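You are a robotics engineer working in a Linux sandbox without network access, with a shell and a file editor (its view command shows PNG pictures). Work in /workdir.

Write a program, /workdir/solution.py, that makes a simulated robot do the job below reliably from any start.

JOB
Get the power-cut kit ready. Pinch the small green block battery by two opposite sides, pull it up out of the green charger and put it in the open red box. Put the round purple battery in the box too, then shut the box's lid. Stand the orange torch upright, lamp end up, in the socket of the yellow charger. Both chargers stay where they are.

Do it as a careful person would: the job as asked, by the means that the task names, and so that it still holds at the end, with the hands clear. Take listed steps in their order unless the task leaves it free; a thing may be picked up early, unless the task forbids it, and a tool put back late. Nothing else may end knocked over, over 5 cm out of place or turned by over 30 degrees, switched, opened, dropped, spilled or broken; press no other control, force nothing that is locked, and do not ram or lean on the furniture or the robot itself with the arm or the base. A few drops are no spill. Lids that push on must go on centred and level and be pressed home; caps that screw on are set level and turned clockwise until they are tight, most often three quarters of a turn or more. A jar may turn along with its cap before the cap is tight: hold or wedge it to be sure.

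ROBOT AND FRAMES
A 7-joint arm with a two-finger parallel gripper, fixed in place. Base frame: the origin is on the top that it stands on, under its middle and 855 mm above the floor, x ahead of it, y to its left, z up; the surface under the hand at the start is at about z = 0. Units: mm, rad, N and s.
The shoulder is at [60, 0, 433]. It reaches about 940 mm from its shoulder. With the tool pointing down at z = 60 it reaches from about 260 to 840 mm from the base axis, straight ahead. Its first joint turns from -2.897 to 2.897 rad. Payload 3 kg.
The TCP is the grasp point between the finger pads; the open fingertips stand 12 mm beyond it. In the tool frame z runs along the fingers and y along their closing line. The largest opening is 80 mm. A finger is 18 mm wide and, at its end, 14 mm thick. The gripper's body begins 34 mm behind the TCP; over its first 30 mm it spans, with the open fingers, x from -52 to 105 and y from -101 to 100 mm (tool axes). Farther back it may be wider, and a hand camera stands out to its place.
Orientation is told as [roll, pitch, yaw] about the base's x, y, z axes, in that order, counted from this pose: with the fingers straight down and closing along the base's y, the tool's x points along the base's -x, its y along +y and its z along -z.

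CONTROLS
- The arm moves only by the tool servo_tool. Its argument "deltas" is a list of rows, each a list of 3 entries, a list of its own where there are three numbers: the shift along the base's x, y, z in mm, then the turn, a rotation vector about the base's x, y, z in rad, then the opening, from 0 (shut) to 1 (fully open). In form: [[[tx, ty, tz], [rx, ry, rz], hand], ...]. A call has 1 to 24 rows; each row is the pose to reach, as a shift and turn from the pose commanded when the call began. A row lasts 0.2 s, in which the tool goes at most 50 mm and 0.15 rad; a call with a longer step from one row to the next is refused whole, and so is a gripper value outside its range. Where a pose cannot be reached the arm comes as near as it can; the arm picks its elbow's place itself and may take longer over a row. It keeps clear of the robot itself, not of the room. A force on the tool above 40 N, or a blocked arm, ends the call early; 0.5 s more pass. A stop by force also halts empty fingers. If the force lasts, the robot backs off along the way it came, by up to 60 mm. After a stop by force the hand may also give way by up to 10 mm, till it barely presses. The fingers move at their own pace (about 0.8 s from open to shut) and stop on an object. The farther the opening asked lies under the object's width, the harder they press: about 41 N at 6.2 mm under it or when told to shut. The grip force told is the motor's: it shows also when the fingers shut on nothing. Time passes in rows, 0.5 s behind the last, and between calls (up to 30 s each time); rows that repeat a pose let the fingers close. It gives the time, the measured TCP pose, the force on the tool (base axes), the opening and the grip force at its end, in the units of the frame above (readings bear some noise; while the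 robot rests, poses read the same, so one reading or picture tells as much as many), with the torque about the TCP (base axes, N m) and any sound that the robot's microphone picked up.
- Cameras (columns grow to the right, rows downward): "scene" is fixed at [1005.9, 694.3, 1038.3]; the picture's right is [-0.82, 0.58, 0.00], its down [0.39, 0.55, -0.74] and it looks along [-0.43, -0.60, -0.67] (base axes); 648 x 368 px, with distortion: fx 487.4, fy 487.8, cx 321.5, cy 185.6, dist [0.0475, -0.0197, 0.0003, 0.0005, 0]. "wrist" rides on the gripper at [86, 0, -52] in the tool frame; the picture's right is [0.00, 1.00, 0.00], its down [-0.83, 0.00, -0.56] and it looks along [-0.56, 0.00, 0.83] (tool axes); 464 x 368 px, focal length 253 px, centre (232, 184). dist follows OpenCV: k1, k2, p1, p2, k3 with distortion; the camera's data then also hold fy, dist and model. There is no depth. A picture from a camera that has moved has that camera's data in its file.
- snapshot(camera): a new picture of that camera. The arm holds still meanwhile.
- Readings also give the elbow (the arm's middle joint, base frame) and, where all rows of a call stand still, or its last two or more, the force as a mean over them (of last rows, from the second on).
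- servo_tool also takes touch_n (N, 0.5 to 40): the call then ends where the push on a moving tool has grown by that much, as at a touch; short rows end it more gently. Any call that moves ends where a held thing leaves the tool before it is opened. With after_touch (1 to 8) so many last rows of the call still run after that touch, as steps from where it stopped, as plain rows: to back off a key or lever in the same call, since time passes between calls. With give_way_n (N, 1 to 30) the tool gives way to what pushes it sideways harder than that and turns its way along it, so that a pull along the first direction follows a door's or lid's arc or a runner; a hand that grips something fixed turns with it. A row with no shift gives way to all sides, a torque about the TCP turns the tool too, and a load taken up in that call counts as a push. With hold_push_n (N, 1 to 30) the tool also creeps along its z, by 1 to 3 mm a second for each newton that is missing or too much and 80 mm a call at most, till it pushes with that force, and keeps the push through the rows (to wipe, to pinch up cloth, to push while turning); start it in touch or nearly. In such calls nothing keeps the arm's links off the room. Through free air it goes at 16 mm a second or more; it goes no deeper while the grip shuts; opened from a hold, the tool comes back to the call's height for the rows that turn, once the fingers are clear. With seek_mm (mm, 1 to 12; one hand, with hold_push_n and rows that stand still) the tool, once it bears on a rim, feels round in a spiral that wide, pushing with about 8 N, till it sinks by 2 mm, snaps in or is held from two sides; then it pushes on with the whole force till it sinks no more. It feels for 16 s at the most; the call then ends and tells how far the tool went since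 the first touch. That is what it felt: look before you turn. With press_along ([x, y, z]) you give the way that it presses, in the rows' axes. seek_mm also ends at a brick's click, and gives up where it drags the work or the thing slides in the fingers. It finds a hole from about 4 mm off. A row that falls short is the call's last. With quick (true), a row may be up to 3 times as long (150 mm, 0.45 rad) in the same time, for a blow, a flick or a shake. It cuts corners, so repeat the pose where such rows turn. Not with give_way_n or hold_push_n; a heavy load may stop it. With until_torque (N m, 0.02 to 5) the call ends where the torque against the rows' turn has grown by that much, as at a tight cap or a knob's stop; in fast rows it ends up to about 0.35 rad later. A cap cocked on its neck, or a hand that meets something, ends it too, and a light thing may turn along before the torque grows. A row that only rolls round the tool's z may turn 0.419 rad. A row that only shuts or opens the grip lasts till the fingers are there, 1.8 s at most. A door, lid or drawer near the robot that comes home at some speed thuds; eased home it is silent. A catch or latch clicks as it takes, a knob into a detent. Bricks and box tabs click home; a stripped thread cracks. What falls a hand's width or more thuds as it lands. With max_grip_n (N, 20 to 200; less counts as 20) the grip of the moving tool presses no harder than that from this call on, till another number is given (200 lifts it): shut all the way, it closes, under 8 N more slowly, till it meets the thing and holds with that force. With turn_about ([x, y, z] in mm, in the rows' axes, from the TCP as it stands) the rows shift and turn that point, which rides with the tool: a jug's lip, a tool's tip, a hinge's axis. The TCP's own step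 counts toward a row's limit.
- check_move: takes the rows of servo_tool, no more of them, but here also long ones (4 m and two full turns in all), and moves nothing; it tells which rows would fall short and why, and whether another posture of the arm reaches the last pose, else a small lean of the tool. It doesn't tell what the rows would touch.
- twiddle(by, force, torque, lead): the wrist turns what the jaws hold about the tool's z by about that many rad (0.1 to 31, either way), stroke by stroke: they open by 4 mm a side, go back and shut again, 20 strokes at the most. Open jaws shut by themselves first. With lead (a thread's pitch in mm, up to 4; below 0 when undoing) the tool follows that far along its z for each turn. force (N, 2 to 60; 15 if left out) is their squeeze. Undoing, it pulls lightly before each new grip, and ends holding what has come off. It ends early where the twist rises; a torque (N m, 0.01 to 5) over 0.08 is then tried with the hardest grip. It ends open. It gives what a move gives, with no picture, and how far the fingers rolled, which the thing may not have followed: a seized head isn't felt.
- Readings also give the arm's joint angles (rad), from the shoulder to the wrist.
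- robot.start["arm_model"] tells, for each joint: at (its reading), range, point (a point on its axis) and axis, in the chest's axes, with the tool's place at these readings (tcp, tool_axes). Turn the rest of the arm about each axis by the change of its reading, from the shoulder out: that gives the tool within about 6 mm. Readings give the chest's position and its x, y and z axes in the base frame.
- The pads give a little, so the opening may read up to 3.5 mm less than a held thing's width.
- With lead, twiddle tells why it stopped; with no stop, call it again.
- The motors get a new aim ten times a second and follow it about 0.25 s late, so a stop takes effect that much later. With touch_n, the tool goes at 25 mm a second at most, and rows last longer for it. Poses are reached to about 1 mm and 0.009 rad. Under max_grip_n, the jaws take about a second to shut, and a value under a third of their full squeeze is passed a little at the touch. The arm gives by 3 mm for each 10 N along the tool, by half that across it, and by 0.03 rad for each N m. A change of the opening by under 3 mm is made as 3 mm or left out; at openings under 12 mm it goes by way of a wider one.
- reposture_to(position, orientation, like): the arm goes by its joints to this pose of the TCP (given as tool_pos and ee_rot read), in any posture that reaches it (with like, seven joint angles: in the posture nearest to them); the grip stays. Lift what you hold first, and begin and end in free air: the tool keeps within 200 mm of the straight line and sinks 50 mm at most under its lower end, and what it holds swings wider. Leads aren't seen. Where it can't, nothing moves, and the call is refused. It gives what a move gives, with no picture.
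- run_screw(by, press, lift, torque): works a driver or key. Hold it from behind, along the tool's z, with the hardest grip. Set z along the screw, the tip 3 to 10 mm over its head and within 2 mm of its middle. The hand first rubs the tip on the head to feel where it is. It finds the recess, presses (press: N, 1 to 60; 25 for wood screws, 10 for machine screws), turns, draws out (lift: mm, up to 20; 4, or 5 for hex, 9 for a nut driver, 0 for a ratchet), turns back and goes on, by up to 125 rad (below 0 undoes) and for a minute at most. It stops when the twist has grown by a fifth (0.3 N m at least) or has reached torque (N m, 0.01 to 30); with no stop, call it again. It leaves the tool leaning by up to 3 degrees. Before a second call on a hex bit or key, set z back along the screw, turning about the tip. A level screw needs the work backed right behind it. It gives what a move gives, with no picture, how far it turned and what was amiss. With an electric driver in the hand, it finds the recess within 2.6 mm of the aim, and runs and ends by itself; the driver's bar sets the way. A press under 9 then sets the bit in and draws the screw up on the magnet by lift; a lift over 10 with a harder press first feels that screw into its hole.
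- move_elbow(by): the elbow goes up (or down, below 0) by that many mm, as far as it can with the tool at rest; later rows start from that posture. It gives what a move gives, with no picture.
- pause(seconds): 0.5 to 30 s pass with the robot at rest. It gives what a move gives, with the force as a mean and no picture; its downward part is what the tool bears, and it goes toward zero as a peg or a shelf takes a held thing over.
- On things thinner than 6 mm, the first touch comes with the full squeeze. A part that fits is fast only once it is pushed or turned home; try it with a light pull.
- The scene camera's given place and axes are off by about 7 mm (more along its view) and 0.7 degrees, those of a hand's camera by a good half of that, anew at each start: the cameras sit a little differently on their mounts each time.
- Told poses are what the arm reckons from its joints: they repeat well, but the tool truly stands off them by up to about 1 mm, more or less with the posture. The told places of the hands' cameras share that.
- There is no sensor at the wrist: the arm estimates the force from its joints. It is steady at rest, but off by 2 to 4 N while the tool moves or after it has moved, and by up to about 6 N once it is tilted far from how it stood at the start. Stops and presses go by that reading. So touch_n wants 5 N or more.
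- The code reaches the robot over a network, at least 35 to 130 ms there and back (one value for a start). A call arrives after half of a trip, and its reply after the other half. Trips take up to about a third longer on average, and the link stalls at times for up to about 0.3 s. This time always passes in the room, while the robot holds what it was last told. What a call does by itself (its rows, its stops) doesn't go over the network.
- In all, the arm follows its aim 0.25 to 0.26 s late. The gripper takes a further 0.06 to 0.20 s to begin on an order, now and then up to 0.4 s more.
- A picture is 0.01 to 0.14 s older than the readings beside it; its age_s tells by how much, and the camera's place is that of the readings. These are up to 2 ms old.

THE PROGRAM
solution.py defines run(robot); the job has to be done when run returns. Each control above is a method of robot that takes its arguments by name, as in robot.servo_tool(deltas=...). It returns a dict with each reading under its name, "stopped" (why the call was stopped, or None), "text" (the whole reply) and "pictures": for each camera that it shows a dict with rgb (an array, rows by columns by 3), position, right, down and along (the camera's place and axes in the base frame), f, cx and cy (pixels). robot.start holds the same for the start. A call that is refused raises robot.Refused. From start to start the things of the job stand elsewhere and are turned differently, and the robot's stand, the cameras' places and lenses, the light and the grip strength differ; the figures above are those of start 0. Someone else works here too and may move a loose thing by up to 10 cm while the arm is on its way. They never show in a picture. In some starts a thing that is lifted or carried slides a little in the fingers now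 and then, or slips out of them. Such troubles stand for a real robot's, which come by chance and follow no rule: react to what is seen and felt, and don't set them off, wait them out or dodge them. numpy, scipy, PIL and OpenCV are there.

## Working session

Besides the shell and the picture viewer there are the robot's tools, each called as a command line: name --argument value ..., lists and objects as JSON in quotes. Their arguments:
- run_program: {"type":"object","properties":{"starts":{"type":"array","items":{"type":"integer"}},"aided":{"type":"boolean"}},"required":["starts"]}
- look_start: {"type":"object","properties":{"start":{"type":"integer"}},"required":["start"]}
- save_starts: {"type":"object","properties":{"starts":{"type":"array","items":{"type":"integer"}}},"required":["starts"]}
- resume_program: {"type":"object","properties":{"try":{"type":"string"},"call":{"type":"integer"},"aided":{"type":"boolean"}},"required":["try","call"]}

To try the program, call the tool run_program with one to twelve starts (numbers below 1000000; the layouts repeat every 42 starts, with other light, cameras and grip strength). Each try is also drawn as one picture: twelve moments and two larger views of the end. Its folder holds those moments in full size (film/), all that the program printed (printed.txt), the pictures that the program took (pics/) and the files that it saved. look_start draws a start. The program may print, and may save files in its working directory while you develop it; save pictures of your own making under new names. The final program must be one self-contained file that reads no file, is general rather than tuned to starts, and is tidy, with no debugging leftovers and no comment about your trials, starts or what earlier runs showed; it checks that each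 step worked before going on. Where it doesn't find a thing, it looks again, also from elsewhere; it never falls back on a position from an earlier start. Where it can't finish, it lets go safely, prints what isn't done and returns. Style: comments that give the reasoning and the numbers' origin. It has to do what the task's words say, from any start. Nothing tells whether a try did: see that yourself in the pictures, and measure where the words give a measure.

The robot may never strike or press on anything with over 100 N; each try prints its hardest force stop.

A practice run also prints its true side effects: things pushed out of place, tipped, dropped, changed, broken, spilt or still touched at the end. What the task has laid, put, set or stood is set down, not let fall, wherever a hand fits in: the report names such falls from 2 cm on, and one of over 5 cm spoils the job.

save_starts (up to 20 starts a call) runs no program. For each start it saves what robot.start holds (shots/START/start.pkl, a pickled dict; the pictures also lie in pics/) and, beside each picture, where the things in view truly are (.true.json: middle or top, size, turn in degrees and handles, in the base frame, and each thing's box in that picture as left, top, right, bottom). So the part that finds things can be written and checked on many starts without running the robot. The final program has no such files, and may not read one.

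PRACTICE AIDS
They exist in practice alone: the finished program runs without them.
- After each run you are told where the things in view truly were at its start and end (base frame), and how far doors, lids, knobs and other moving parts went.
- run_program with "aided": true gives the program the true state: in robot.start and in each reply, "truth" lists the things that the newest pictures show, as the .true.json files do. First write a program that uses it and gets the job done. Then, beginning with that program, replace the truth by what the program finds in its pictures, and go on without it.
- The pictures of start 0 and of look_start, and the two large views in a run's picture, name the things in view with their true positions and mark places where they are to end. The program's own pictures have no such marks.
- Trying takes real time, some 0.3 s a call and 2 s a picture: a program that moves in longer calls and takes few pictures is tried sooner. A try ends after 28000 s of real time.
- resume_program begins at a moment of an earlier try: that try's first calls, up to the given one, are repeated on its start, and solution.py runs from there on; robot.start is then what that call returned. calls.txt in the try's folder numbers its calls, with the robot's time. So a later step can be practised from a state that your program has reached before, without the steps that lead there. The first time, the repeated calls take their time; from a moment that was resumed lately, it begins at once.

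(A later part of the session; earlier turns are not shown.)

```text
truly, at the end (base frame, mm): lunch box middle [493.0, 100.0, 22.0], turned -83.0 degrees; second lunch box lid middle [490.0, 99.0, 67.0], turned to -0.0 degrees (shut 0.0, open 105.0); orange torch middle [841.0, -170.0, 99.0], turned -81.0 degrees; torch charger cradle top [840.0, -170.0, 13.0], turned 180.0 degrees; spares cabinet bulbs drawer middle [569.0, -243.0, 375.0], slid to 0.0 (shut 0.0, open 120.0); spares cabinet tape drawer middle [456.0, -243.0, 375.0], slid to 0.0 (shut 0.0, open 120.0); spares cabinet plugs drawer middle [569.0, -243.0, 443.0], slid to 0.0 (shut 0.0, open 120.0); spares cabinet hooks drawer middle [456.0, -243.0, 443.0], slid to 0.0 (shut 0.0, open 120.0); battery charger middle [600.0, -153.0, 17.0], turned 180.0 degrees; spares cabinet washers drawer middle [343.0, -243.0, 375.0], slid to 0.0 (shut 0.0, open 120.0); spares cabinet found keys drawer middle [343.0, -243.0, 443.0], slid to 0.0 (shut 0.0, open 120.0); battery charger plug middle [520.0, -338.0, 125.0], turned 180.0 degrees; spares cabinet odd bits drawer middle [230.0, -243.0, 375.0], slid to 0.0 (shut 0.0, open 120.0); battery charger cord middle [548.0, -282.0, 22.0]
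truly, parts that move: second lunch box lid turns from 0 (shut) to 105 (open) degrees: 105 at the start, -0 to 105 on the way, -0 at the end; spares cabinet tape drawer slides from 0 (shut) to 120 (open) mm: 0 at the start, 0 to 0 on the way, 0 at the end; spares cabinet washers drawer slides from 0 (shut) to 120 (open) mm: 0 at the start, 0 to 0 on the way, 0 at the end; spares cabinet hooks drawer slides from 0 (shut) to 120 (open) mm: 0 at the start, 0 to 0 on the way, 0 at the end; spares cabinet found keys drawer slides from 0 (shut) to 120 (open) mm: 0 at the start, 0 to 0 on the way, 0 at the end; spares cabinet bulbs drawer slides from 0 (shut) to 120 (open) mm: 0 at the start, 0 to 0 on the way, 0 at the end; spares cabinet odd bits drawer slides from 0 (shut) to 120 (open) mm: 0 at the start, 0 to 0 on the way, 0 at the end; spares cabinet plugs drawer slides from 0 (shut) to 120 (open) mm: 0 at the start, 0 to 0 on the way, 0 at the end
the round battery in the box: the arm finds no free way
Done.
cpu 38

start 458: the program ran to its end; ended at 272 s after 140 calls; force stops 1, the hardest at 40 N; side effects: none; picture: runs/019_start458/film.png
truly, at the start (base frame, mm): charged spare battery middle [550.0, -220.0, 38.0], turned -180.0 degrees; lunch box middle [434.0, -15.0, 22.0], turned -111.0 degrees; torch battery middle [588.0, -80.0, 16.0], turned 78.0 degrees; second lunch box lid middle [538.0, -55.0, 110.0], turned to 105.0 degrees (shut 0.0, open 105.0); orange torch middle [629.0, 71.0, 86.0], turned -122.0 degrees; torch charger cradle top [790.0, -220.0, 13.0], turned -180.0 degrees; spares cabinet bulbs drawer middle [520.0, -293.0, 375.0], slid to 0.0 (shut 0.0, open 120.0); spares cabinet plugs drawer middle [520.0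, -293.0, 443.0], slid to 0.0 (shut 0.0, open 120.0); spares cabinet tape drawer middle [407.0, -293.0, 375.0], slid to 0.0 (shut 0.0, open 120.0); torch charger middle [790.0, -203.0, 17.0], turned -180.0 degrees; spares cabinet hooks drawer middle [407.0, -293.0, 443.0], slid to 0.0 (shut 0.0, open 120.0); torch charger plug middle [710.0, -388.0, 125.0], turned -180.0 degrees; battery charger middle [550.0, -203.0, 17.0], turned -180.0 degrees; torch charger cord middle [737.0, -335.0, 22.0]; battery charger plug middle [470.0, -388.0, 125.0], turned -180.0 degrees
truly, at the end (base frame, mm): lunch box middle [435.0, -15.0, 22.0], turned -111.0 degrees; second lunch box lid middle [432.0, -14.0, 67.0], turned to -0.0 degrees (shut 0.0, open 105.0); orange torch middle [790.0, -219.0, 99.0], turned -62.0 degrees; torch charger cradle top [790.0, -220.0, 13.0], turned -180.0 degrees; spares cabinet tape drawer middle [407.0, -293.0, 375.0], slid to 0.0 (shut 0.0, open 120.0); spares cabinet hooks drawer middle [407.0, -293.0, 443.0], slid to 0.0 (shut 0.0, open 120.0); spares cabinet washers drawer middle [294.0, -293.0, 375.0], slid to 0.0 (shut 0.0, open 120.0); battery charger middle [550.0, -203.0, 17.0], turned -180.0 degrees; spares cabinet found keys drawer middle [294.0, -293.0, 443.0], slid to 0.0 (shut 0.0, open 120.0); spares cabinet odd bits drawer middle [181.0, -293.0, 375.0], slid to 0.0 (shut 0.0, open 120.0); battery charger cord middle [498.0, -332.0, 22.0]; spares cabinet to mend drawer middle [181.0, -293.0, 443.0], slid to 0.0 (shut 0.0, open 120.0); torch charger plug middle [710.0, -388.0, 125.0], turned -180.0 degrees
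truly, parts that move: second lunch box lid turns from 0 (shut) to 105 (open) degrees: 105 at the start, -0 to 105 on the way, -0 at the end; spares cabinet bulbs drawer slides from 0 (shut) to 120 (open) mm: 0 at the start, 0 to 0 on the way, 0 at the end; spares cabinet plugs drawer slides from 0 (shut) to 120 (open) mm: 0 at the start, 0 to 0 on the way, 0 at the end; spares cabinet tape drawer slides from 0 (shut) to 120 (open) mm: 0 at the start, 0 to 0 on the way, 0 at the end; spares cabinet hooks drawer slides from 0 (shut) to 120 (open) mm: 0 at the start, 0 to 0 on the way, 0 at the end; spares cabinet washers drawer slides from 0 (shut) to 120 (open) mm: 0 at the start, 0 to 0 on the way, 0 at the end; spares cabinet found keys drawer slides from 0 (shut) to 120 (open) mm: 0 at the start, 0 to 0 on the way, 0 at the end; spares cabinet odd bits drawer slides from 0 (shut) to 120 (open) mm: 0 at the start, 0 to 0 on the way, 0 at the end
Done.
cpu 66

start 422: the program ran to its end; ended at 199 s after 121 calls; force stops 0; side effects: none; picture: runs/019_start422/film.png
truly, at the start (base frame, mm): charged spare battery middle [550.0, -220.0, 38.0], turned -180.0 degrees; lunch box middle [479.0, 37.0, 22.0], turned -46.0 degrees; torch battery middle [641.0, -119.0, 16.0], turned -15.0 degrees; second lunch box lid middle [560.0, 114.0, 110.0], turned to 105.0 degrees (shut 0.0, open 105.0); orange torch middle [739.0, 30.0, 86.0], turned -76.0 degrees; torch charger cradle top [790.0, -220.0, 13.0], turned -180.0 degrees; spares cabinet bulbs drawer middle [520.0, -293.0, 375.0], slid to 0.0 (shut 0.0, open 120.0); spares cabinet plugs drawer middle [520.0, -293.0, 443.0], slid to 0.0 (shut 0.0, open 120.0); torch charger middle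 [790.0, -203.0, 17.0], turned -180.0 degrees; spares cabinet tape drawer middle [407.0, -293.0, 375.0], slid to 0.0 (shut 0.0, open 120.0); battery charger middle [550.0, -203.0, 17.0], turned -180.0 degrees; spares cabinet hooks drawer middle [407.0, -293.0, 443.0], slid to 0.0 (shut 0.0, open 120.0); torch charger plug middle [710.0, -388.0, 125.0], turned -180.0 degrees; spares cabinet knobs drawer middle [407.0, -293.0, 511.0], slid to -0.0 (shut 0.0, open 120.0); torch charger cord middle [737.0, -335.0, 22.0]
truly, at the end (base frame, mm): lunch box middle [477.0, 36.0, 22.0], turned -47.0 degrees; second lunch box lid middle [475.0, 34.0, 67.0], turned to -0.0 degrees (shut 0.0, open 105.0); orange torch middle [791.0, -220.0, 99.0], turned -121.0 degrees; spares cabinet bulbs drawer middle [520.0, -293.0, 375.0], slid to 0.0 (shut 0.0, open 120.0); spares cabinet tape drawer middle [407.0, -293.0, 375.0], slid to 0.0 (shut 0.0, open 120.0); spares cabinet hooks drawer middle [407.0, -293.0, 443.0], slid to 0.0 (shut 0.0, open 120.0); battery charger middle [550.0, -203.0, 17.0], turned -180.0 degrees; spares cabinet washers drawer middle [294.0, -293.0, 375.0], slid to 0.0 (shut 0.0, open 120.0); spares cabinet found keys drawer middle [294.0, -293.0, 443.0], slid to 0.0 (shut 0.0, open 120.0); battery charger plug middle [470.0, -388.0, 125.0], turned -180.0 degrees; spares cabinet valve caps drawer middle [294.0, -293.0, 511.0], slid to 0.0 (shut 0.0, open 120.0); battery charger cord middle [498.0, -332.0, 22.0]; spares cabinet odd bits drawer middle [181.0, -293.0, 375.0], slid to 0.0 (shut 0.0, open 120.0)
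truly, parts that move: second lunch box lid turns from 0 (shut) to 105 (open) degrees: 105 at the start, -0 to 105 on the way, -0 at the end; spares cabinet bulbs drawer slides from 0 (shut) to 120 (open) mm: 0 at the start, 0 to 0 on the way, 0 at the end; spares cabinet plugs drawer slides from 0 (shut) to 120 (open) mm: 0 at the start, 0 to 0 on the way, 0 at the end; spares cabinet tape drawer slides from 0 (shut) to 120 (open) mm: 0 at the start, 0 to 0 on the way, 0 at the end; spares cabinet hooks drawer slides from 0 (shut) to 120 (open) mm: 0 at the start, 0 to 0 on the way, 0 at the end; spares cabinet knobs drawer slides from 0 (shut) to 120 (open) mm: -0 at the start, -0 to -0 on the way, -0 at the end; spares cabinet washers drawer slides from 0 (shut) to 120 (open) mm: 0 at the start, 0 to 0 on the way, 0 at the end; spares cabinet found keys drawer slides from 0 (shut) to 120 (open) mm: 0 at the start, 0 to 0 on the way, 0 at the end
Done.
cpu 32

start 432: the program ran to its end; ended at 236 s after 125 calls; force stops 1, the hardest at 40 N; side effects: none; picture: runs/019_start432/film.png
truly, at the start (base frame, mm): charged spare battery middle [600.0, -170.0, 38.0], turned 180.0 degrees; lunch box middle [519.0, 125.0, 22.0], turned -161.0 degrees; torch battery middle [742.0, -127.0, 16.0], turned -9.0 degrees; second lunch box lid middle [556.0, 19.0, 110.0], turned to 105.0 degrees (shut 0.0, open 105.0); orange torch middle [880.0, 25.0, 86.0], turned 95.0 degrees; torch charger cradle top [840.0, -170.0, 13.0], turned 180.0 degrees; spares cabinet tape drawer middle [456.0, -243.0, 375.0], slid to 0.0 (shut 0.0, open 120.0); spares cabinet hooks drawer middle [456.0, -243.0, 443.0], slid to 0.0 (shut 0.0, open 120.0); spares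 cabinet bulbs drawer middle [569.0, -243.0, 375.0], slid to 0.0 (shut 0.0, open 120.0); spares cabinet plugs drawer middle [569.0, -243.0, 443.0], slid to 0.0 (shut 0.0, open 120.0)
truly, at the end (base frame, mm): lunch box middle [521.0, 125.0, 22.0], turned -161.0 degrees; second lunch box lid middle [520.0, 127.0, 67.0], turned to -0.0 degrees (shut 0.0, open 105.0); orange torch middle [841.0, -170.0, 99.0], turned 65.0 degrees; torch charger cradle top [840.0, -170.0, 13.0], turned -180.0 degrees; spares cabinet tape drawer middle [456.0, -243.0, 375.0], slid to 0.0 (shut 0.0, open 120.0); battery charger middle [600.0, -153.0, 17.0], turned 180.0 degrees; spares cabinet hooks drawer middle [456.0, -243.0, 443.0], slid to 0.0 (shut 0.0, open 120.0); spares cabinet washers drawer middle [343.0, -243.0, 375.0], slid to 0.0 (shut 0.0, open 120.0); spares cabinet found keys drawer middle [343.0, -243.0, 443.0], slid to 0.0 (shut 0.0, open 120.0)
truly, parts that move: second lunch box lid turns from 0 (shut) to 105 (open) degrees: 105 at the start, -0 to 105 on the way, -0 at the end; spares cabinet tape drawer slides from 0 (shut) to 120 (open) mm: 0 at the start, 0 to 0 on the way, 0 at the end; spares cabinet hooks drawer slides from 0 (shut) to 120 (open) mm: 0 at the start, 0 to 0 on the way, 0 at the end; spares cabinet bulbs drawer slides from 0 (shut) to 120 (open) mm: 0 at the start, 0 to 0 on the way, 0 at the end; spares cabinet plugs drawer slides from 0 (shut) to 120 (open) mm: 0 at the start, 0 to 0 on the way, 0 at the end; spares cabinet washers drawer slides from 0 (shut) to 120 (open) mm: 0 at the start, 0 to 0 on the way, 0 at the end; spares cabinet found keys drawer slides from 0 (shut) to 120 (open) mm: 0 at the start, 0 to 0 on the way, 0 at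 the end; spares cabinet odd bits drawer slides from 0 (shut) to 120 (open) mm: 0 at the start, 0 to 0 on the way, 0 at the end
Done.
cpu 42

start 449: the program ran to its end; ended at 244 s after 144 calls; force stops 0; side effects: none; picture: runs/019_start449/film.png
truly, at the start (base frame, mm): charged spare battery middle [550.0, -170.0, 38.0], turned -180.0 degrees; lunch box middle [413.0, 110.0, 22.0], turned -44.0 degrees; torch battery middle [702.0, 38.0, 16.0], turned 55.0 degrees; second lunch box lid middle [491.0, 190.0, 110.0], turned to 105.0 degrees (shut 0.0, open 105.0); orange torch middle [682.0, -130.0, 86.0], turned -107.0 degrees; torch charger cradle top [790.0, -170.0, 13.0], turned -180.0 degrees; spares cabinet bulbs drawer middle [520.0, -243.0, 375.0], slid to 0.0 (shut 0.0, open 120.0); spares cabinet plugs drawer middle [520.0, -243.0, 443.0], slid to 0.0 (shut 0.0, open 120.0); torch charger middle [790.0, -153.0, 17.0], turned -180.0 degrees; spares cabinet tape drawer middle [407.0, -243.0, 375.0], slid to 0.0 (shut 0.0, open 120.0); battery charger middle [550.0, -153.0, 17.0], turned -180.0 degrees; spares cabinet hooks drawer middle [407.0, -243.0, 443.0], slid to 0.0 (shut 0.0, open 120.0); torch charger plug middle [710.0, -338.0, 125.0], turned -180.0 degrees; torch charger cord middle [737.0, -285.0, 22.0]
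truly, at the end (base frame, mm): lunch box middle [413.0, 110.0, 22.0], turned -44.0 degrees; second lunch box lid middle [411.0, 108.0, 67.0], turned to -0.0 degrees (shut 0.0, open 105.0); orange torch middle [791.0, -169.0, 99.0], turned -153.0 degrees; torch charger cradle top [790.0, -170.0, 13.0], turned -180.0 degrees; spares cabinet tape drawer middle [407.0, -243.0, 375.0], slid to 0.0 (shut 0.0, open 120.0); spares cabinet hooks drawer middle [407.0, -243.0, 443.0], slid to 0.0 (shut 0.0, open 120.0); battery charger middle [550.0, -153.0, 17.0], turned -180.0 degrees; spares cabinet washers drawer middle [294.0, -243.0, 375.0], slid to 0.0 (shut 0.0, open 120.0); spares cabinet found keys drawer middle [294.0, -243.0, 443.0], slid to 0.0 (shut 0.0, open 120.0)
truly, parts that move: second lunch box lid turns from 0 (shut) to 105 (open) degrees: 105 at the start, -0 to 105 on the way, -0 at the end; spares cabinet bulbs drawer slides from 0 (shut) to 120 (open) mm: 0 at the start, 0 to 0 on the way, 0 at the end; spares cabinet plugs drawer slides from 0 (shut) to 120 (open) mm: 0 at the start, 0 to 0 on the way, 0 at the end; spares cabinet tape drawer slides from 0 (shut) to 120 (open) mm: 0 at the start, 0 to 0 on the way, 0 at the end; spares cabinet hooks drawer slides from 0 (shut) to 120 (open) mm: 0 at the start, 0 to 0 on the way, 0 at the end; spares cabinet washers drawer slides from 0 (shut) to 120 (open) mm: 0 at the start, 0 to 0 on the way, 0 at the end; spares cabinet found keys drawer slides from 0 (shut) to 120 (open) mm: 0 at the start, 0 to 0 on the way, 0 at the end; spares cabinet odd bits drawer slides from 0 (shut) to 120 (open) mm: 0 at the start, 0 to 0 on the way, 0 at the end
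the block battery in the box: the arm finds no free way
Done.
cpu 37

start 452: the program ran to its end; ended at 254 s after 136 calls; force stops 0; side effects: none; picture: runs/019_start452/film.png
truly, at the start (base frame, mm): charged spare battery middle [500.0, -220.0, 38.0], turned -180.0 degrees; lunch box middle [352.0, 47.0, 22.0], turned -78.0 degrees; torch battery middle [588.0, -125.0, 16.0], turned -178.0 degrees; second lunch box lid middle [461.0, 70.0, 110.0], turned to 105.0 degrees (shut 0.0, open 105.0); orange torch middle [697.0, 65.0, 86.0], turned 59.0 degrees; torch charger cradle top [740.0, -220.0, 13.0], turned -180.0 degrees; spares cabinet bulbs drawer middle [470.0, -293.0, 375.0], slid to 0.0 (shut 0.0, open 120.0); spares cabinet plugs drawer middle [470.0, -293.0, 443.0], slid to 0.0 (shut 0.0, open 120.0); spares cabinet glides drawer middle [470.0, -293.0, 511.0], slid to 0.0 (shut 0.0, open 120.0); torch charger plug middle [660.0, -388.0, 125.0], turned -180.0 degrees; spares cabinet tape drawer middle [357.0, -293.0, 375.0], slid to 0.0 (shut 0.0, open 120.0); spares cabinet hooks drawer middle [357.0, -293.0, 443.0], slid to 0.0 (shut 0.0, open 120.0); spares cabinet knobs drawer middle [357.0, -293.0, 511.0], slid to -0.0 (shut 0.0, open 120.0); torch charger middle [740.0, -203.0, 17.0], turned -180.0 degrees; torch charger cord middle [687.0, -335.0, 22.0]; battery charger plug middle [420.0, -388.0, 125.0], turned -180.0 degrees
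truly, at the end (base frame, mm): lunch box middle [352.0, 47.0, 22.0], turned -78.0 degrees; second lunch box lid middle [349.0, 47.0, 67.0], turned to -0.0 degrees (shut 0.0, open 105.0); orange torch middle [740.0, -218.0, 99.0], turned -46.0 degrees; torch charger cradle top [740.0, -220.0, 13.0], turned 180.0 degrees; spares cabinet tape drawer middle [357.0, -293.0, 375.0], slid to 0.0 (shut 0.0, open 120.0); spares cabinet bulbs drawer middle [470.0, -293.0, 375.0], slid to 0.0 (shut 0.0, open 120.0); spares cabinet hooks drawer middle [357.0, -293.0, 443.0], slid to 0.0 (shut 0.0, open 120.0); spares cabinet washers drawer middle [244.0, -293.0, 375.0], slid to 0.0 (shut 0.0, open 120.0); spares cabinet plugs drawer middle [470.0, -293.0, 443.0], slid to 0.0 (shut 0.0, open 120.0); battery charger middle [500.0, -203.0, 17.0], turned -180.0 degrees; spares cabinet found keys drawer middle [244.0, -293.0, 443.0], slid to 0.0 (shut 0.0, open 120.0); spares cabinet glides drawer middle [470.0, -293.0, 511.0], slid to 0.0 (shut 0.0, open 120.0); spares cabinet valve caps drawer middle [244.0, -293.0, 511.0], slid to 0.0 (shut 0.0, open 120.0); spares cabinet odd bits drawer middle [131.0, -293.0, 375.0], slid to 0.0 (shut 0.0, open 120.0); spares cabinet torch cells drawer middle [357.0, -293.0, 579.0], slid to 0.0 (shut 0.0, open 120.0); spares cabinet to mend drawer middle [131.0, -293.0, 443.0], slid to 0.0 (shut 0.0, open 120.0)
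truly, parts that move: second lunch box lid turns from 0 (shut) to 105 (open) degrees: 105 at the start, -0 to 105 on the way, -0 at the end; spares cabinet bulbs drawer slides from 0 (shut) to 120 (open) mm: 0 at the start, 0 to 0 on the way, 0 at the end; spares cabinet plugs drawer slides from 0 (shut) to 120 (open) mm: 0 at the start, 0 to 0 on the way, 0 at the end; spares cabinet glides drawer slides from 0 (shut) to 120 (open) mm: 0 at the start, 0 to 0 on the way, 0 at the end; spares cabinet tape drawer slides from 0 (shut) to 120 (open) mm: 0 at the start, 0 to 0 on the way, 0 at the end; spares cabinet hooks drawer slides from 0 (shut) to 120 (open) mm: 0 at the start, 0 to 0 on the way, 0 at the end; spares cabinet knobs drawer slides from 0 (shut) to 120 (open) mm: -0 at the start, -0 to -0 on the way, -0 at the end; spares cabinet washers drawer slides from 0 (shut) to 120 (open) mm: 0 at the start, 0 to 0 on the way, 0 at the end
Done.
cpu 45

start 455: the program ran to its end; ended at 995 s after 665 calls; force stops 0; side effects: none; picture: runs/019_start455/film.png
truly, at the start (base frame, mm): charged spare battery middle [220.0, 550.0, 38.0], turned -90.0 degrees; lunch box middle [50.0, 404.0, 22.0], turned 176.0 degrees; torch battery middle [141.0, 687.0, 16.0], turned -102.0 degrees; second lunch box lid middle [42.0, 292.0, 110.0], turned to 105.0 degrees (shut 0.0, open 105.0); orange torch middle [7.0, 615.0, 86.0], turned -112.0 degrees; torch charger cradle top [220.0, 790.0, 13.0], turned -90.0 degrees; spares cabinet bulbs drawer middle [293.0, 519.0, 375.0], slid to 0.0 (shut 0.0, open 120.0); spares cabinet tape drawer middle [293.0, 407.0, 375.0], slid to 0.0 (shut 0.0, open 120.0); spares cabinet plugs drawer middle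 [293.0, 519.0, 443.0], slid to 0.0 (shut 0.0, open 120.0); spares cabinet hooks drawer middle [293.0, 407.0, 443.0], slid to 0.0 (shut 0.0, open 120.0); spares cabinet washers drawer middle [293.0, 293.0, 375.0], slid to 0.0 (shut 0.0, open 120.0); spares cabinet found keys drawer middle [293.0, 293.0, 443.0], slid to 0.0 (shut 0.0, open 120.0); battery charger middle [203.0, 550.0, 17.0], turned -90.0 degrees; battery charger plug middle [388.0, 470.0, 125.0], turned -90.0 degrees
truly, at the end (base frame, mm): lunch box middle [50.0, 405.0, 22.0], turned 176.0 degrees; second lunch box lid middle [50.0, 408.0, 67.0], turned to -0.0 degrees (shut 0.0, open 105.0); orange torch middle [-10.0, 702.0, 22.0], turned 81.0 degrees; torch charger cradle top [220.0, 790.0, 13.0], turned -90.0 degrees; torch charger middle [203.0, 790.0, 17.0], turned -90.0 degrees; battery charger middle [203.0, 549.0, 17.0], turned -91.0 degrees; torch charger cord middle [335.0, 737.0, 22.0]; torch charger plug middle [388.0, 710.0, 125.0], turned -90.0 degrees; battery charger cord middle [332.0, 498.0, 22.0]
truly, parts that move: second lunch box lid turns from 0 (shut) to 105 (open) degrees: 105 at the start, -0 to 105 on the way, -0 at the end; spares cabinet bulbs drawer slides from 0 (shut) to 120 (open) mm: 0 at the start, 0 to 0 on the way, 0 at the end; spares cabinet tape drawer slides from 0 (shut) to 120 (open) mm: 0 at the start, 0 to 0 on the way, 0 at the end; spares cabinet plugs drawer slides from 0 (shut) to 120 (open) mm: 0 at the start, 0 to 0 on the way, 0 at the end; spares cabinet hooks drawer slides from 0 (shut) to 120 (open) mm: 0 at the start, 0 to 0 on the way, 0 at the end; spares cabinet washers drawer slides from 0 (shut) to 120 (open) mm: 0 at the start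, 0 to 0 on the way, 0 at the end; spares cabinet found keys drawer slides from 0 (shut) to 120 (open) mm: 0 at the start, 0 to 0 on the way, 0 at the end; spares cabinet odd bits drawer slides from 0 (shut) to 120 (open) mm: 0 at the start, 0 to 0 on the way, 0 at the end
the block battery in the box: the block has slipped out of the fingers
the round battery in the box: the cell has slipped out of the fingers
the torch in its charger: the torch has slipped out of the fingers
the torch in its charger: the torch lay on its side and has to be taken anew
the torch in its charger: the torch lay on its side and has to be taken anew
the torch in its charger: the torch has slipped out of the fingers
the torch in its charger: the torch lay on its side and has to be taken anew
the torch in its charger: the torch has slipped out of the fingers
the torch in its charger: the torch lay on its side and has to be taken anew
the torch in its charger: the torch lay on its side and has to be taken anew
the torch in its charger: the torch lay on its side and has to be taken anew
the torch in its charger: the torch lay on its side and has to be taken anew
the torch in its charger: the torch has slipped out of the fingers
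the torch in its charger: the torch lay on its side and has to be taken anew
the torch in its charger: the torch lay on its side and has to be taken anew
the torch in its charger: the torch lay on its side and has to be taken anew
the torch in its charger: the torch lay on its side and has to be taken anew
the torch in its charger: the torch lay on its side and has to be taken anew
the torch in its charger: the torch lay on its side and has to be taken anew
the torch in its charger: the torch lay on its side and has to be taken anew
the torch in its charger: the torch lay on its side and has to be taken anew
the torch in its charger: the torch lay on its side and has to be taken anew
the torch in its charger: the torch lay on its side and has to be taken anew
the torch in its charger: the torch lay on its side and has to be taken anew
the torch in its charger: the torch lay on its side and has to be taken anew
the torch in its charger: the torch lay on its side and has to be taken anew
Not done: the torch in its charger, the hand clear
cpu 117

start 450: the program ran to its end; ended at 270 s after 161 calls; force stops 0; side effects: none; picture: runs/019_start450/film.png
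truly, at the start (base frame, mm): charged spare battery middle [550.0, -220.0, 38.0], turned 180.0 degrees; lunch box middle [423.0, 9.0, 22.0], turned -102.0 degrees; torch battery middle [654.0, -128.0, 16.0], turned 31.0 degrees; second lunch box lid middle [532.0, -14.0, 110.0], turned to 105.0 degrees (shut 0.0, open 105.0); orange torch middle [668.0, 120.0, 86.0], turned 80.0 degrees; torch charger cradle top [790.0, -220.0, 13.0], turned 180.0 degrees; spares cabinet hooks drawer middle [406.0, -293.0, 443.0], slid to 0.0 (shut 0.0, open 120.0); spares cabinet tape drawer middle [406.0, -293.0, 375.0], slid to 0.0 (shut 0.0, open 120.0); spares cabinet found keys drawer middle [293.0, -293.0, 443.0], slid to 0.0 (shut 0.0, open 120.0); spares cabinet washers drawer middle [293.0, -293.0, 375.0], slid to 0.0 (shut 0.0, open 120.0); spares cabinet knobs drawer middle [406.0, -293.0, 511.0], slid to -0.0 (shut 0.0, open 120.0); spares cabinet plugs drawer middle [519.0, -293.0, 443.0], slid to 0.0 (shut 0.0, open 120.0); spares cabinet bulbs drawer middle [519.0, -293.0, 375.0], slid to 0.0 (shut 0.0, open 120.0); spares cabinet glides drawer middle [519.0, -293.0, 511.0], slid to 0.0 (shut 0.0, open 120.0); spares cabinet odd bits drawer middle [180.0, -293.0, 375.0], slid to 0.0 (shut 0.0, open 120.0); battery charger plug middle [470.0, -388.0, 125.0], turned 180.0 degrees
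truly, at the end (base frame, mm): lunch box middle [423.0, 9.0, 22.0], turned -102.0 degrees; second lunch box lid middle [420.0, 9.0, 67.0], turned to -0.0 degrees (shut 0.0, open 105.0); orange torch middle [789.0, -221.0, 99.0], turned 50.0 degrees; torch charger cradle top [790.0, -220.0, 13.0], turned -180.0 degrees; spares cabinet bulbs drawer middle [519.0, -293.0, 375.0], slid to 0.0 (shut 0.0, open 120.0); spares cabinet tape drawer middle [406.0, -293.0, 375.0], slid to 0.0 (shut 0.0, open 120.0); spares cabinet plugs drawer middle [519.0, -293.0, 443.0], slid to 0.0 (shut 0.0, open 120.0); spares cabinet hooks drawer middle [406.0, -293.0, 443.0], slid to 0.0 (shut 0.0, open 120.0); battery charger middle [550.0, -203.0, 17.0], turned 180.0 degrees; spares cabinet washers drawer middle [293.0, -293.0, 375.0], slid to 0.0 (shut 0.0, open 120.0); spares cabinet glides drawer middle [519.0, -293.0, 511.0], slid to 0.0 (shut 0.0, open 120.0); spares cabinet knobs drawer middle [406.0, -293.0, 511.0], slid to -0.0 (shut 0.0, open 120.0); spares cabinet found keys drawer middle [293.0, -293.0, 443.0], slid to 0.0 (shut 0.0, open 120.0); battery charger plug middle [470.0, -388.0, 125.0], turned 180.0 degrees; spares cabinet odd bits drawer middle [180.0, -293.0, 375.0], slid to 0.0 (shut 0.0, open 120.0); battery charger cord middle [498.0, -332.0, 22.0]
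truly, parts that move: second lunch box lid turns from 0 (shut) to 105 (open) degrees: 105 at the start, -0 to 105 on the way, -0 at the end; spares cabinet hooks drawer slides from 0 (shut) to 120 (open) mm: 0 at the start, 0 to 0 on the way, 0 at the end; spares cabinet tape drawer slides from 0 (shut) to 120 (open) mm: 0 at the start, 0 to 0 on the way, 0 at the end; spares cabinet found keys drawer slides from 0 (shut) to 120 (open) mm: 0 at the start, 0 to 0 on the way, 0 at the end; spares cabinet washers drawer slides from 0 (shut) to 120 (open) mm: 0 at the start, 0 to 0 on the way, 0 at the end; spares cabinet knobs drawer slides from 0 (shut) to 120 (open) mm: -0 at the start, -0 to -0 on the way, -0 at the end; spares cabinet plugs drawer slides from 0 (shut) to 120 (open) mm: 0 at the start, 0 to 0 on the way, 0 at the end; spares cabinet bulbs drawer slides from 0 (shut) to 120 (open) mm: 0 at the start, 0 to 0 on the way, 0 at the end
the round battery in the box: the cell has slipped out of the fingers
the round battery in the box: the cell has slipped out of the fingers
the round battery in the box: the cell lies elsewhere than planned
Done.
cpu 50

start 425: the program ran to its end; ended at 245 s after 134 calls; force stops 1, the hardest at 40 N; side effects: none; picture: runs/019_start425/film.png
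truly, at the start (base frame, mm): charged spare battery middle [600.0, -220.0, 38.0], turned -180.0 degrees; lunch box middle [524.0, 34.0, 22.0], turned -71.0 degrees; torch battery middle [747.0, 2.0, 16.0], turned -94.0 degrees; second lunch box lid middle [630.0, 71.0, 110.0], turned to 105.0 degrees (shut 0.0, open 105.0); orange torch middle [909.0, 3.0, 86.0], turned 168.0 degrees; torch charger cradle top [840.0, -220.0, 13.0], turned -180.0 degrees; spares cabinet plugs drawer middle [570.0, -293.0, 443.0], slid to 0.0 (shut 0.0, open 120.0); spares cabinet tape drawer middle [457.0, -293.0, 375.0], slid to 0.0 (shut 0.0, open 120.0); spares cabinet hooks drawer middle [457.0, -293.0, 443.0], slid to 0.0 (shut 0.0, open 120.0); battery charger middle [600.0, -203.0, 17.0], turned -180.0 degrees; torch charger middle [840.0, -203.0, 17.0], turned -180.0 degrees; torch charger plug middle [760.0, -388.0, 125.0], turned -180.0 degrees; spares cabinet washers drawer middle [344.0, -293.0, 375.0], slid to 0.0 (shut 0.0, open 120.0); battery charger plug middle [520.0, -388.0, 125.0], turned -180.0 degrees; torch charger cord middle [787.0, -335.0, 22.0]
truly, at the end (base frame, mm): lunch box middle [523.0, 33.0, 22.0], turned -71.0 degrees; second lunch box lid middle [521.0, 32.0, 67.0], turned to -0.0 degrees (shut 0.0, open 105.0); orange torch middle [841.0, -219.0, 99.0], turned 138.0 degrees; torch charger cradle top [840.0, -220.0, 13.0], turned -180.0 degrees; spares cabinet bulbs drawer middle [570.0, -293.0, 375.0], slid to 0.0 (shut 0.0, open 120.0); spares cabinet plugs drawer middle [570.0, -293.0, 443.0], slid to 0.0 (shut 0.0, open 120.0); battery charger middle [600.0, -203.0, 17.0], turned -180.0 degrees; battery charger plug middle [520.0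, -388.0, 125.0], turned -180.0 degrees; battery charger cord middle [548.0, -332.0, 22.0]; torch charger middle [840.0, -202.0, 17.0], turned -180.0 degrees
truly, parts that move: second lunch box lid turns from 0 (shut) to 105 (open) degrees: 105 at the start, -0 to 105 on the way, -0 at the end; spares cabinet plugs drawer slides from 0 (shut) to 120 (open) mm: 0 at the start, 0 to 0 on the way, 0 at the end; spares cabinet tape drawer slides from 0 (shut) to 120 (open) mm: 0 at the start, 0 to 0 on the way, 0 at the end; spares cabinet hooks drawer slides from 0 (shut) to 120 (open) mm: 0 at the start, 0 to 0 on the way, 0 at the end; spares cabinet washers drawer slides from 0 (shut) to 120 (open) mm: 0 at the start, 0 to 0 on the way, 0 at the end; spares cabinet bulbs drawer slides from 0 (shut) to 120 (open) mm: 0 at the start, 0 to 0 on the way, 0 at the end; spares cabinet odd bits drawer slides from 0 (shut) to 120 (open) mm: 0 at the start, 0 to 0 on the way, 0 at the end
Done.
cpu 39
```

```bash
cd /workdir; ls; wc -l src/*.py
```

```text
build.sh
dev
pics
runs
shots
solution.py
src
src_neck
src_v1
src_v2
src_v3
src_v4
src_v5
src_v6
src_v7
start0
   46 src/p0_head.py
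  208 src/p1_shapes.py
  315 src/p2_vision.py
  462 src/p3_arm.py
  212 src/p4_world.py
  576 src/p5_job.py
 1819 total
```

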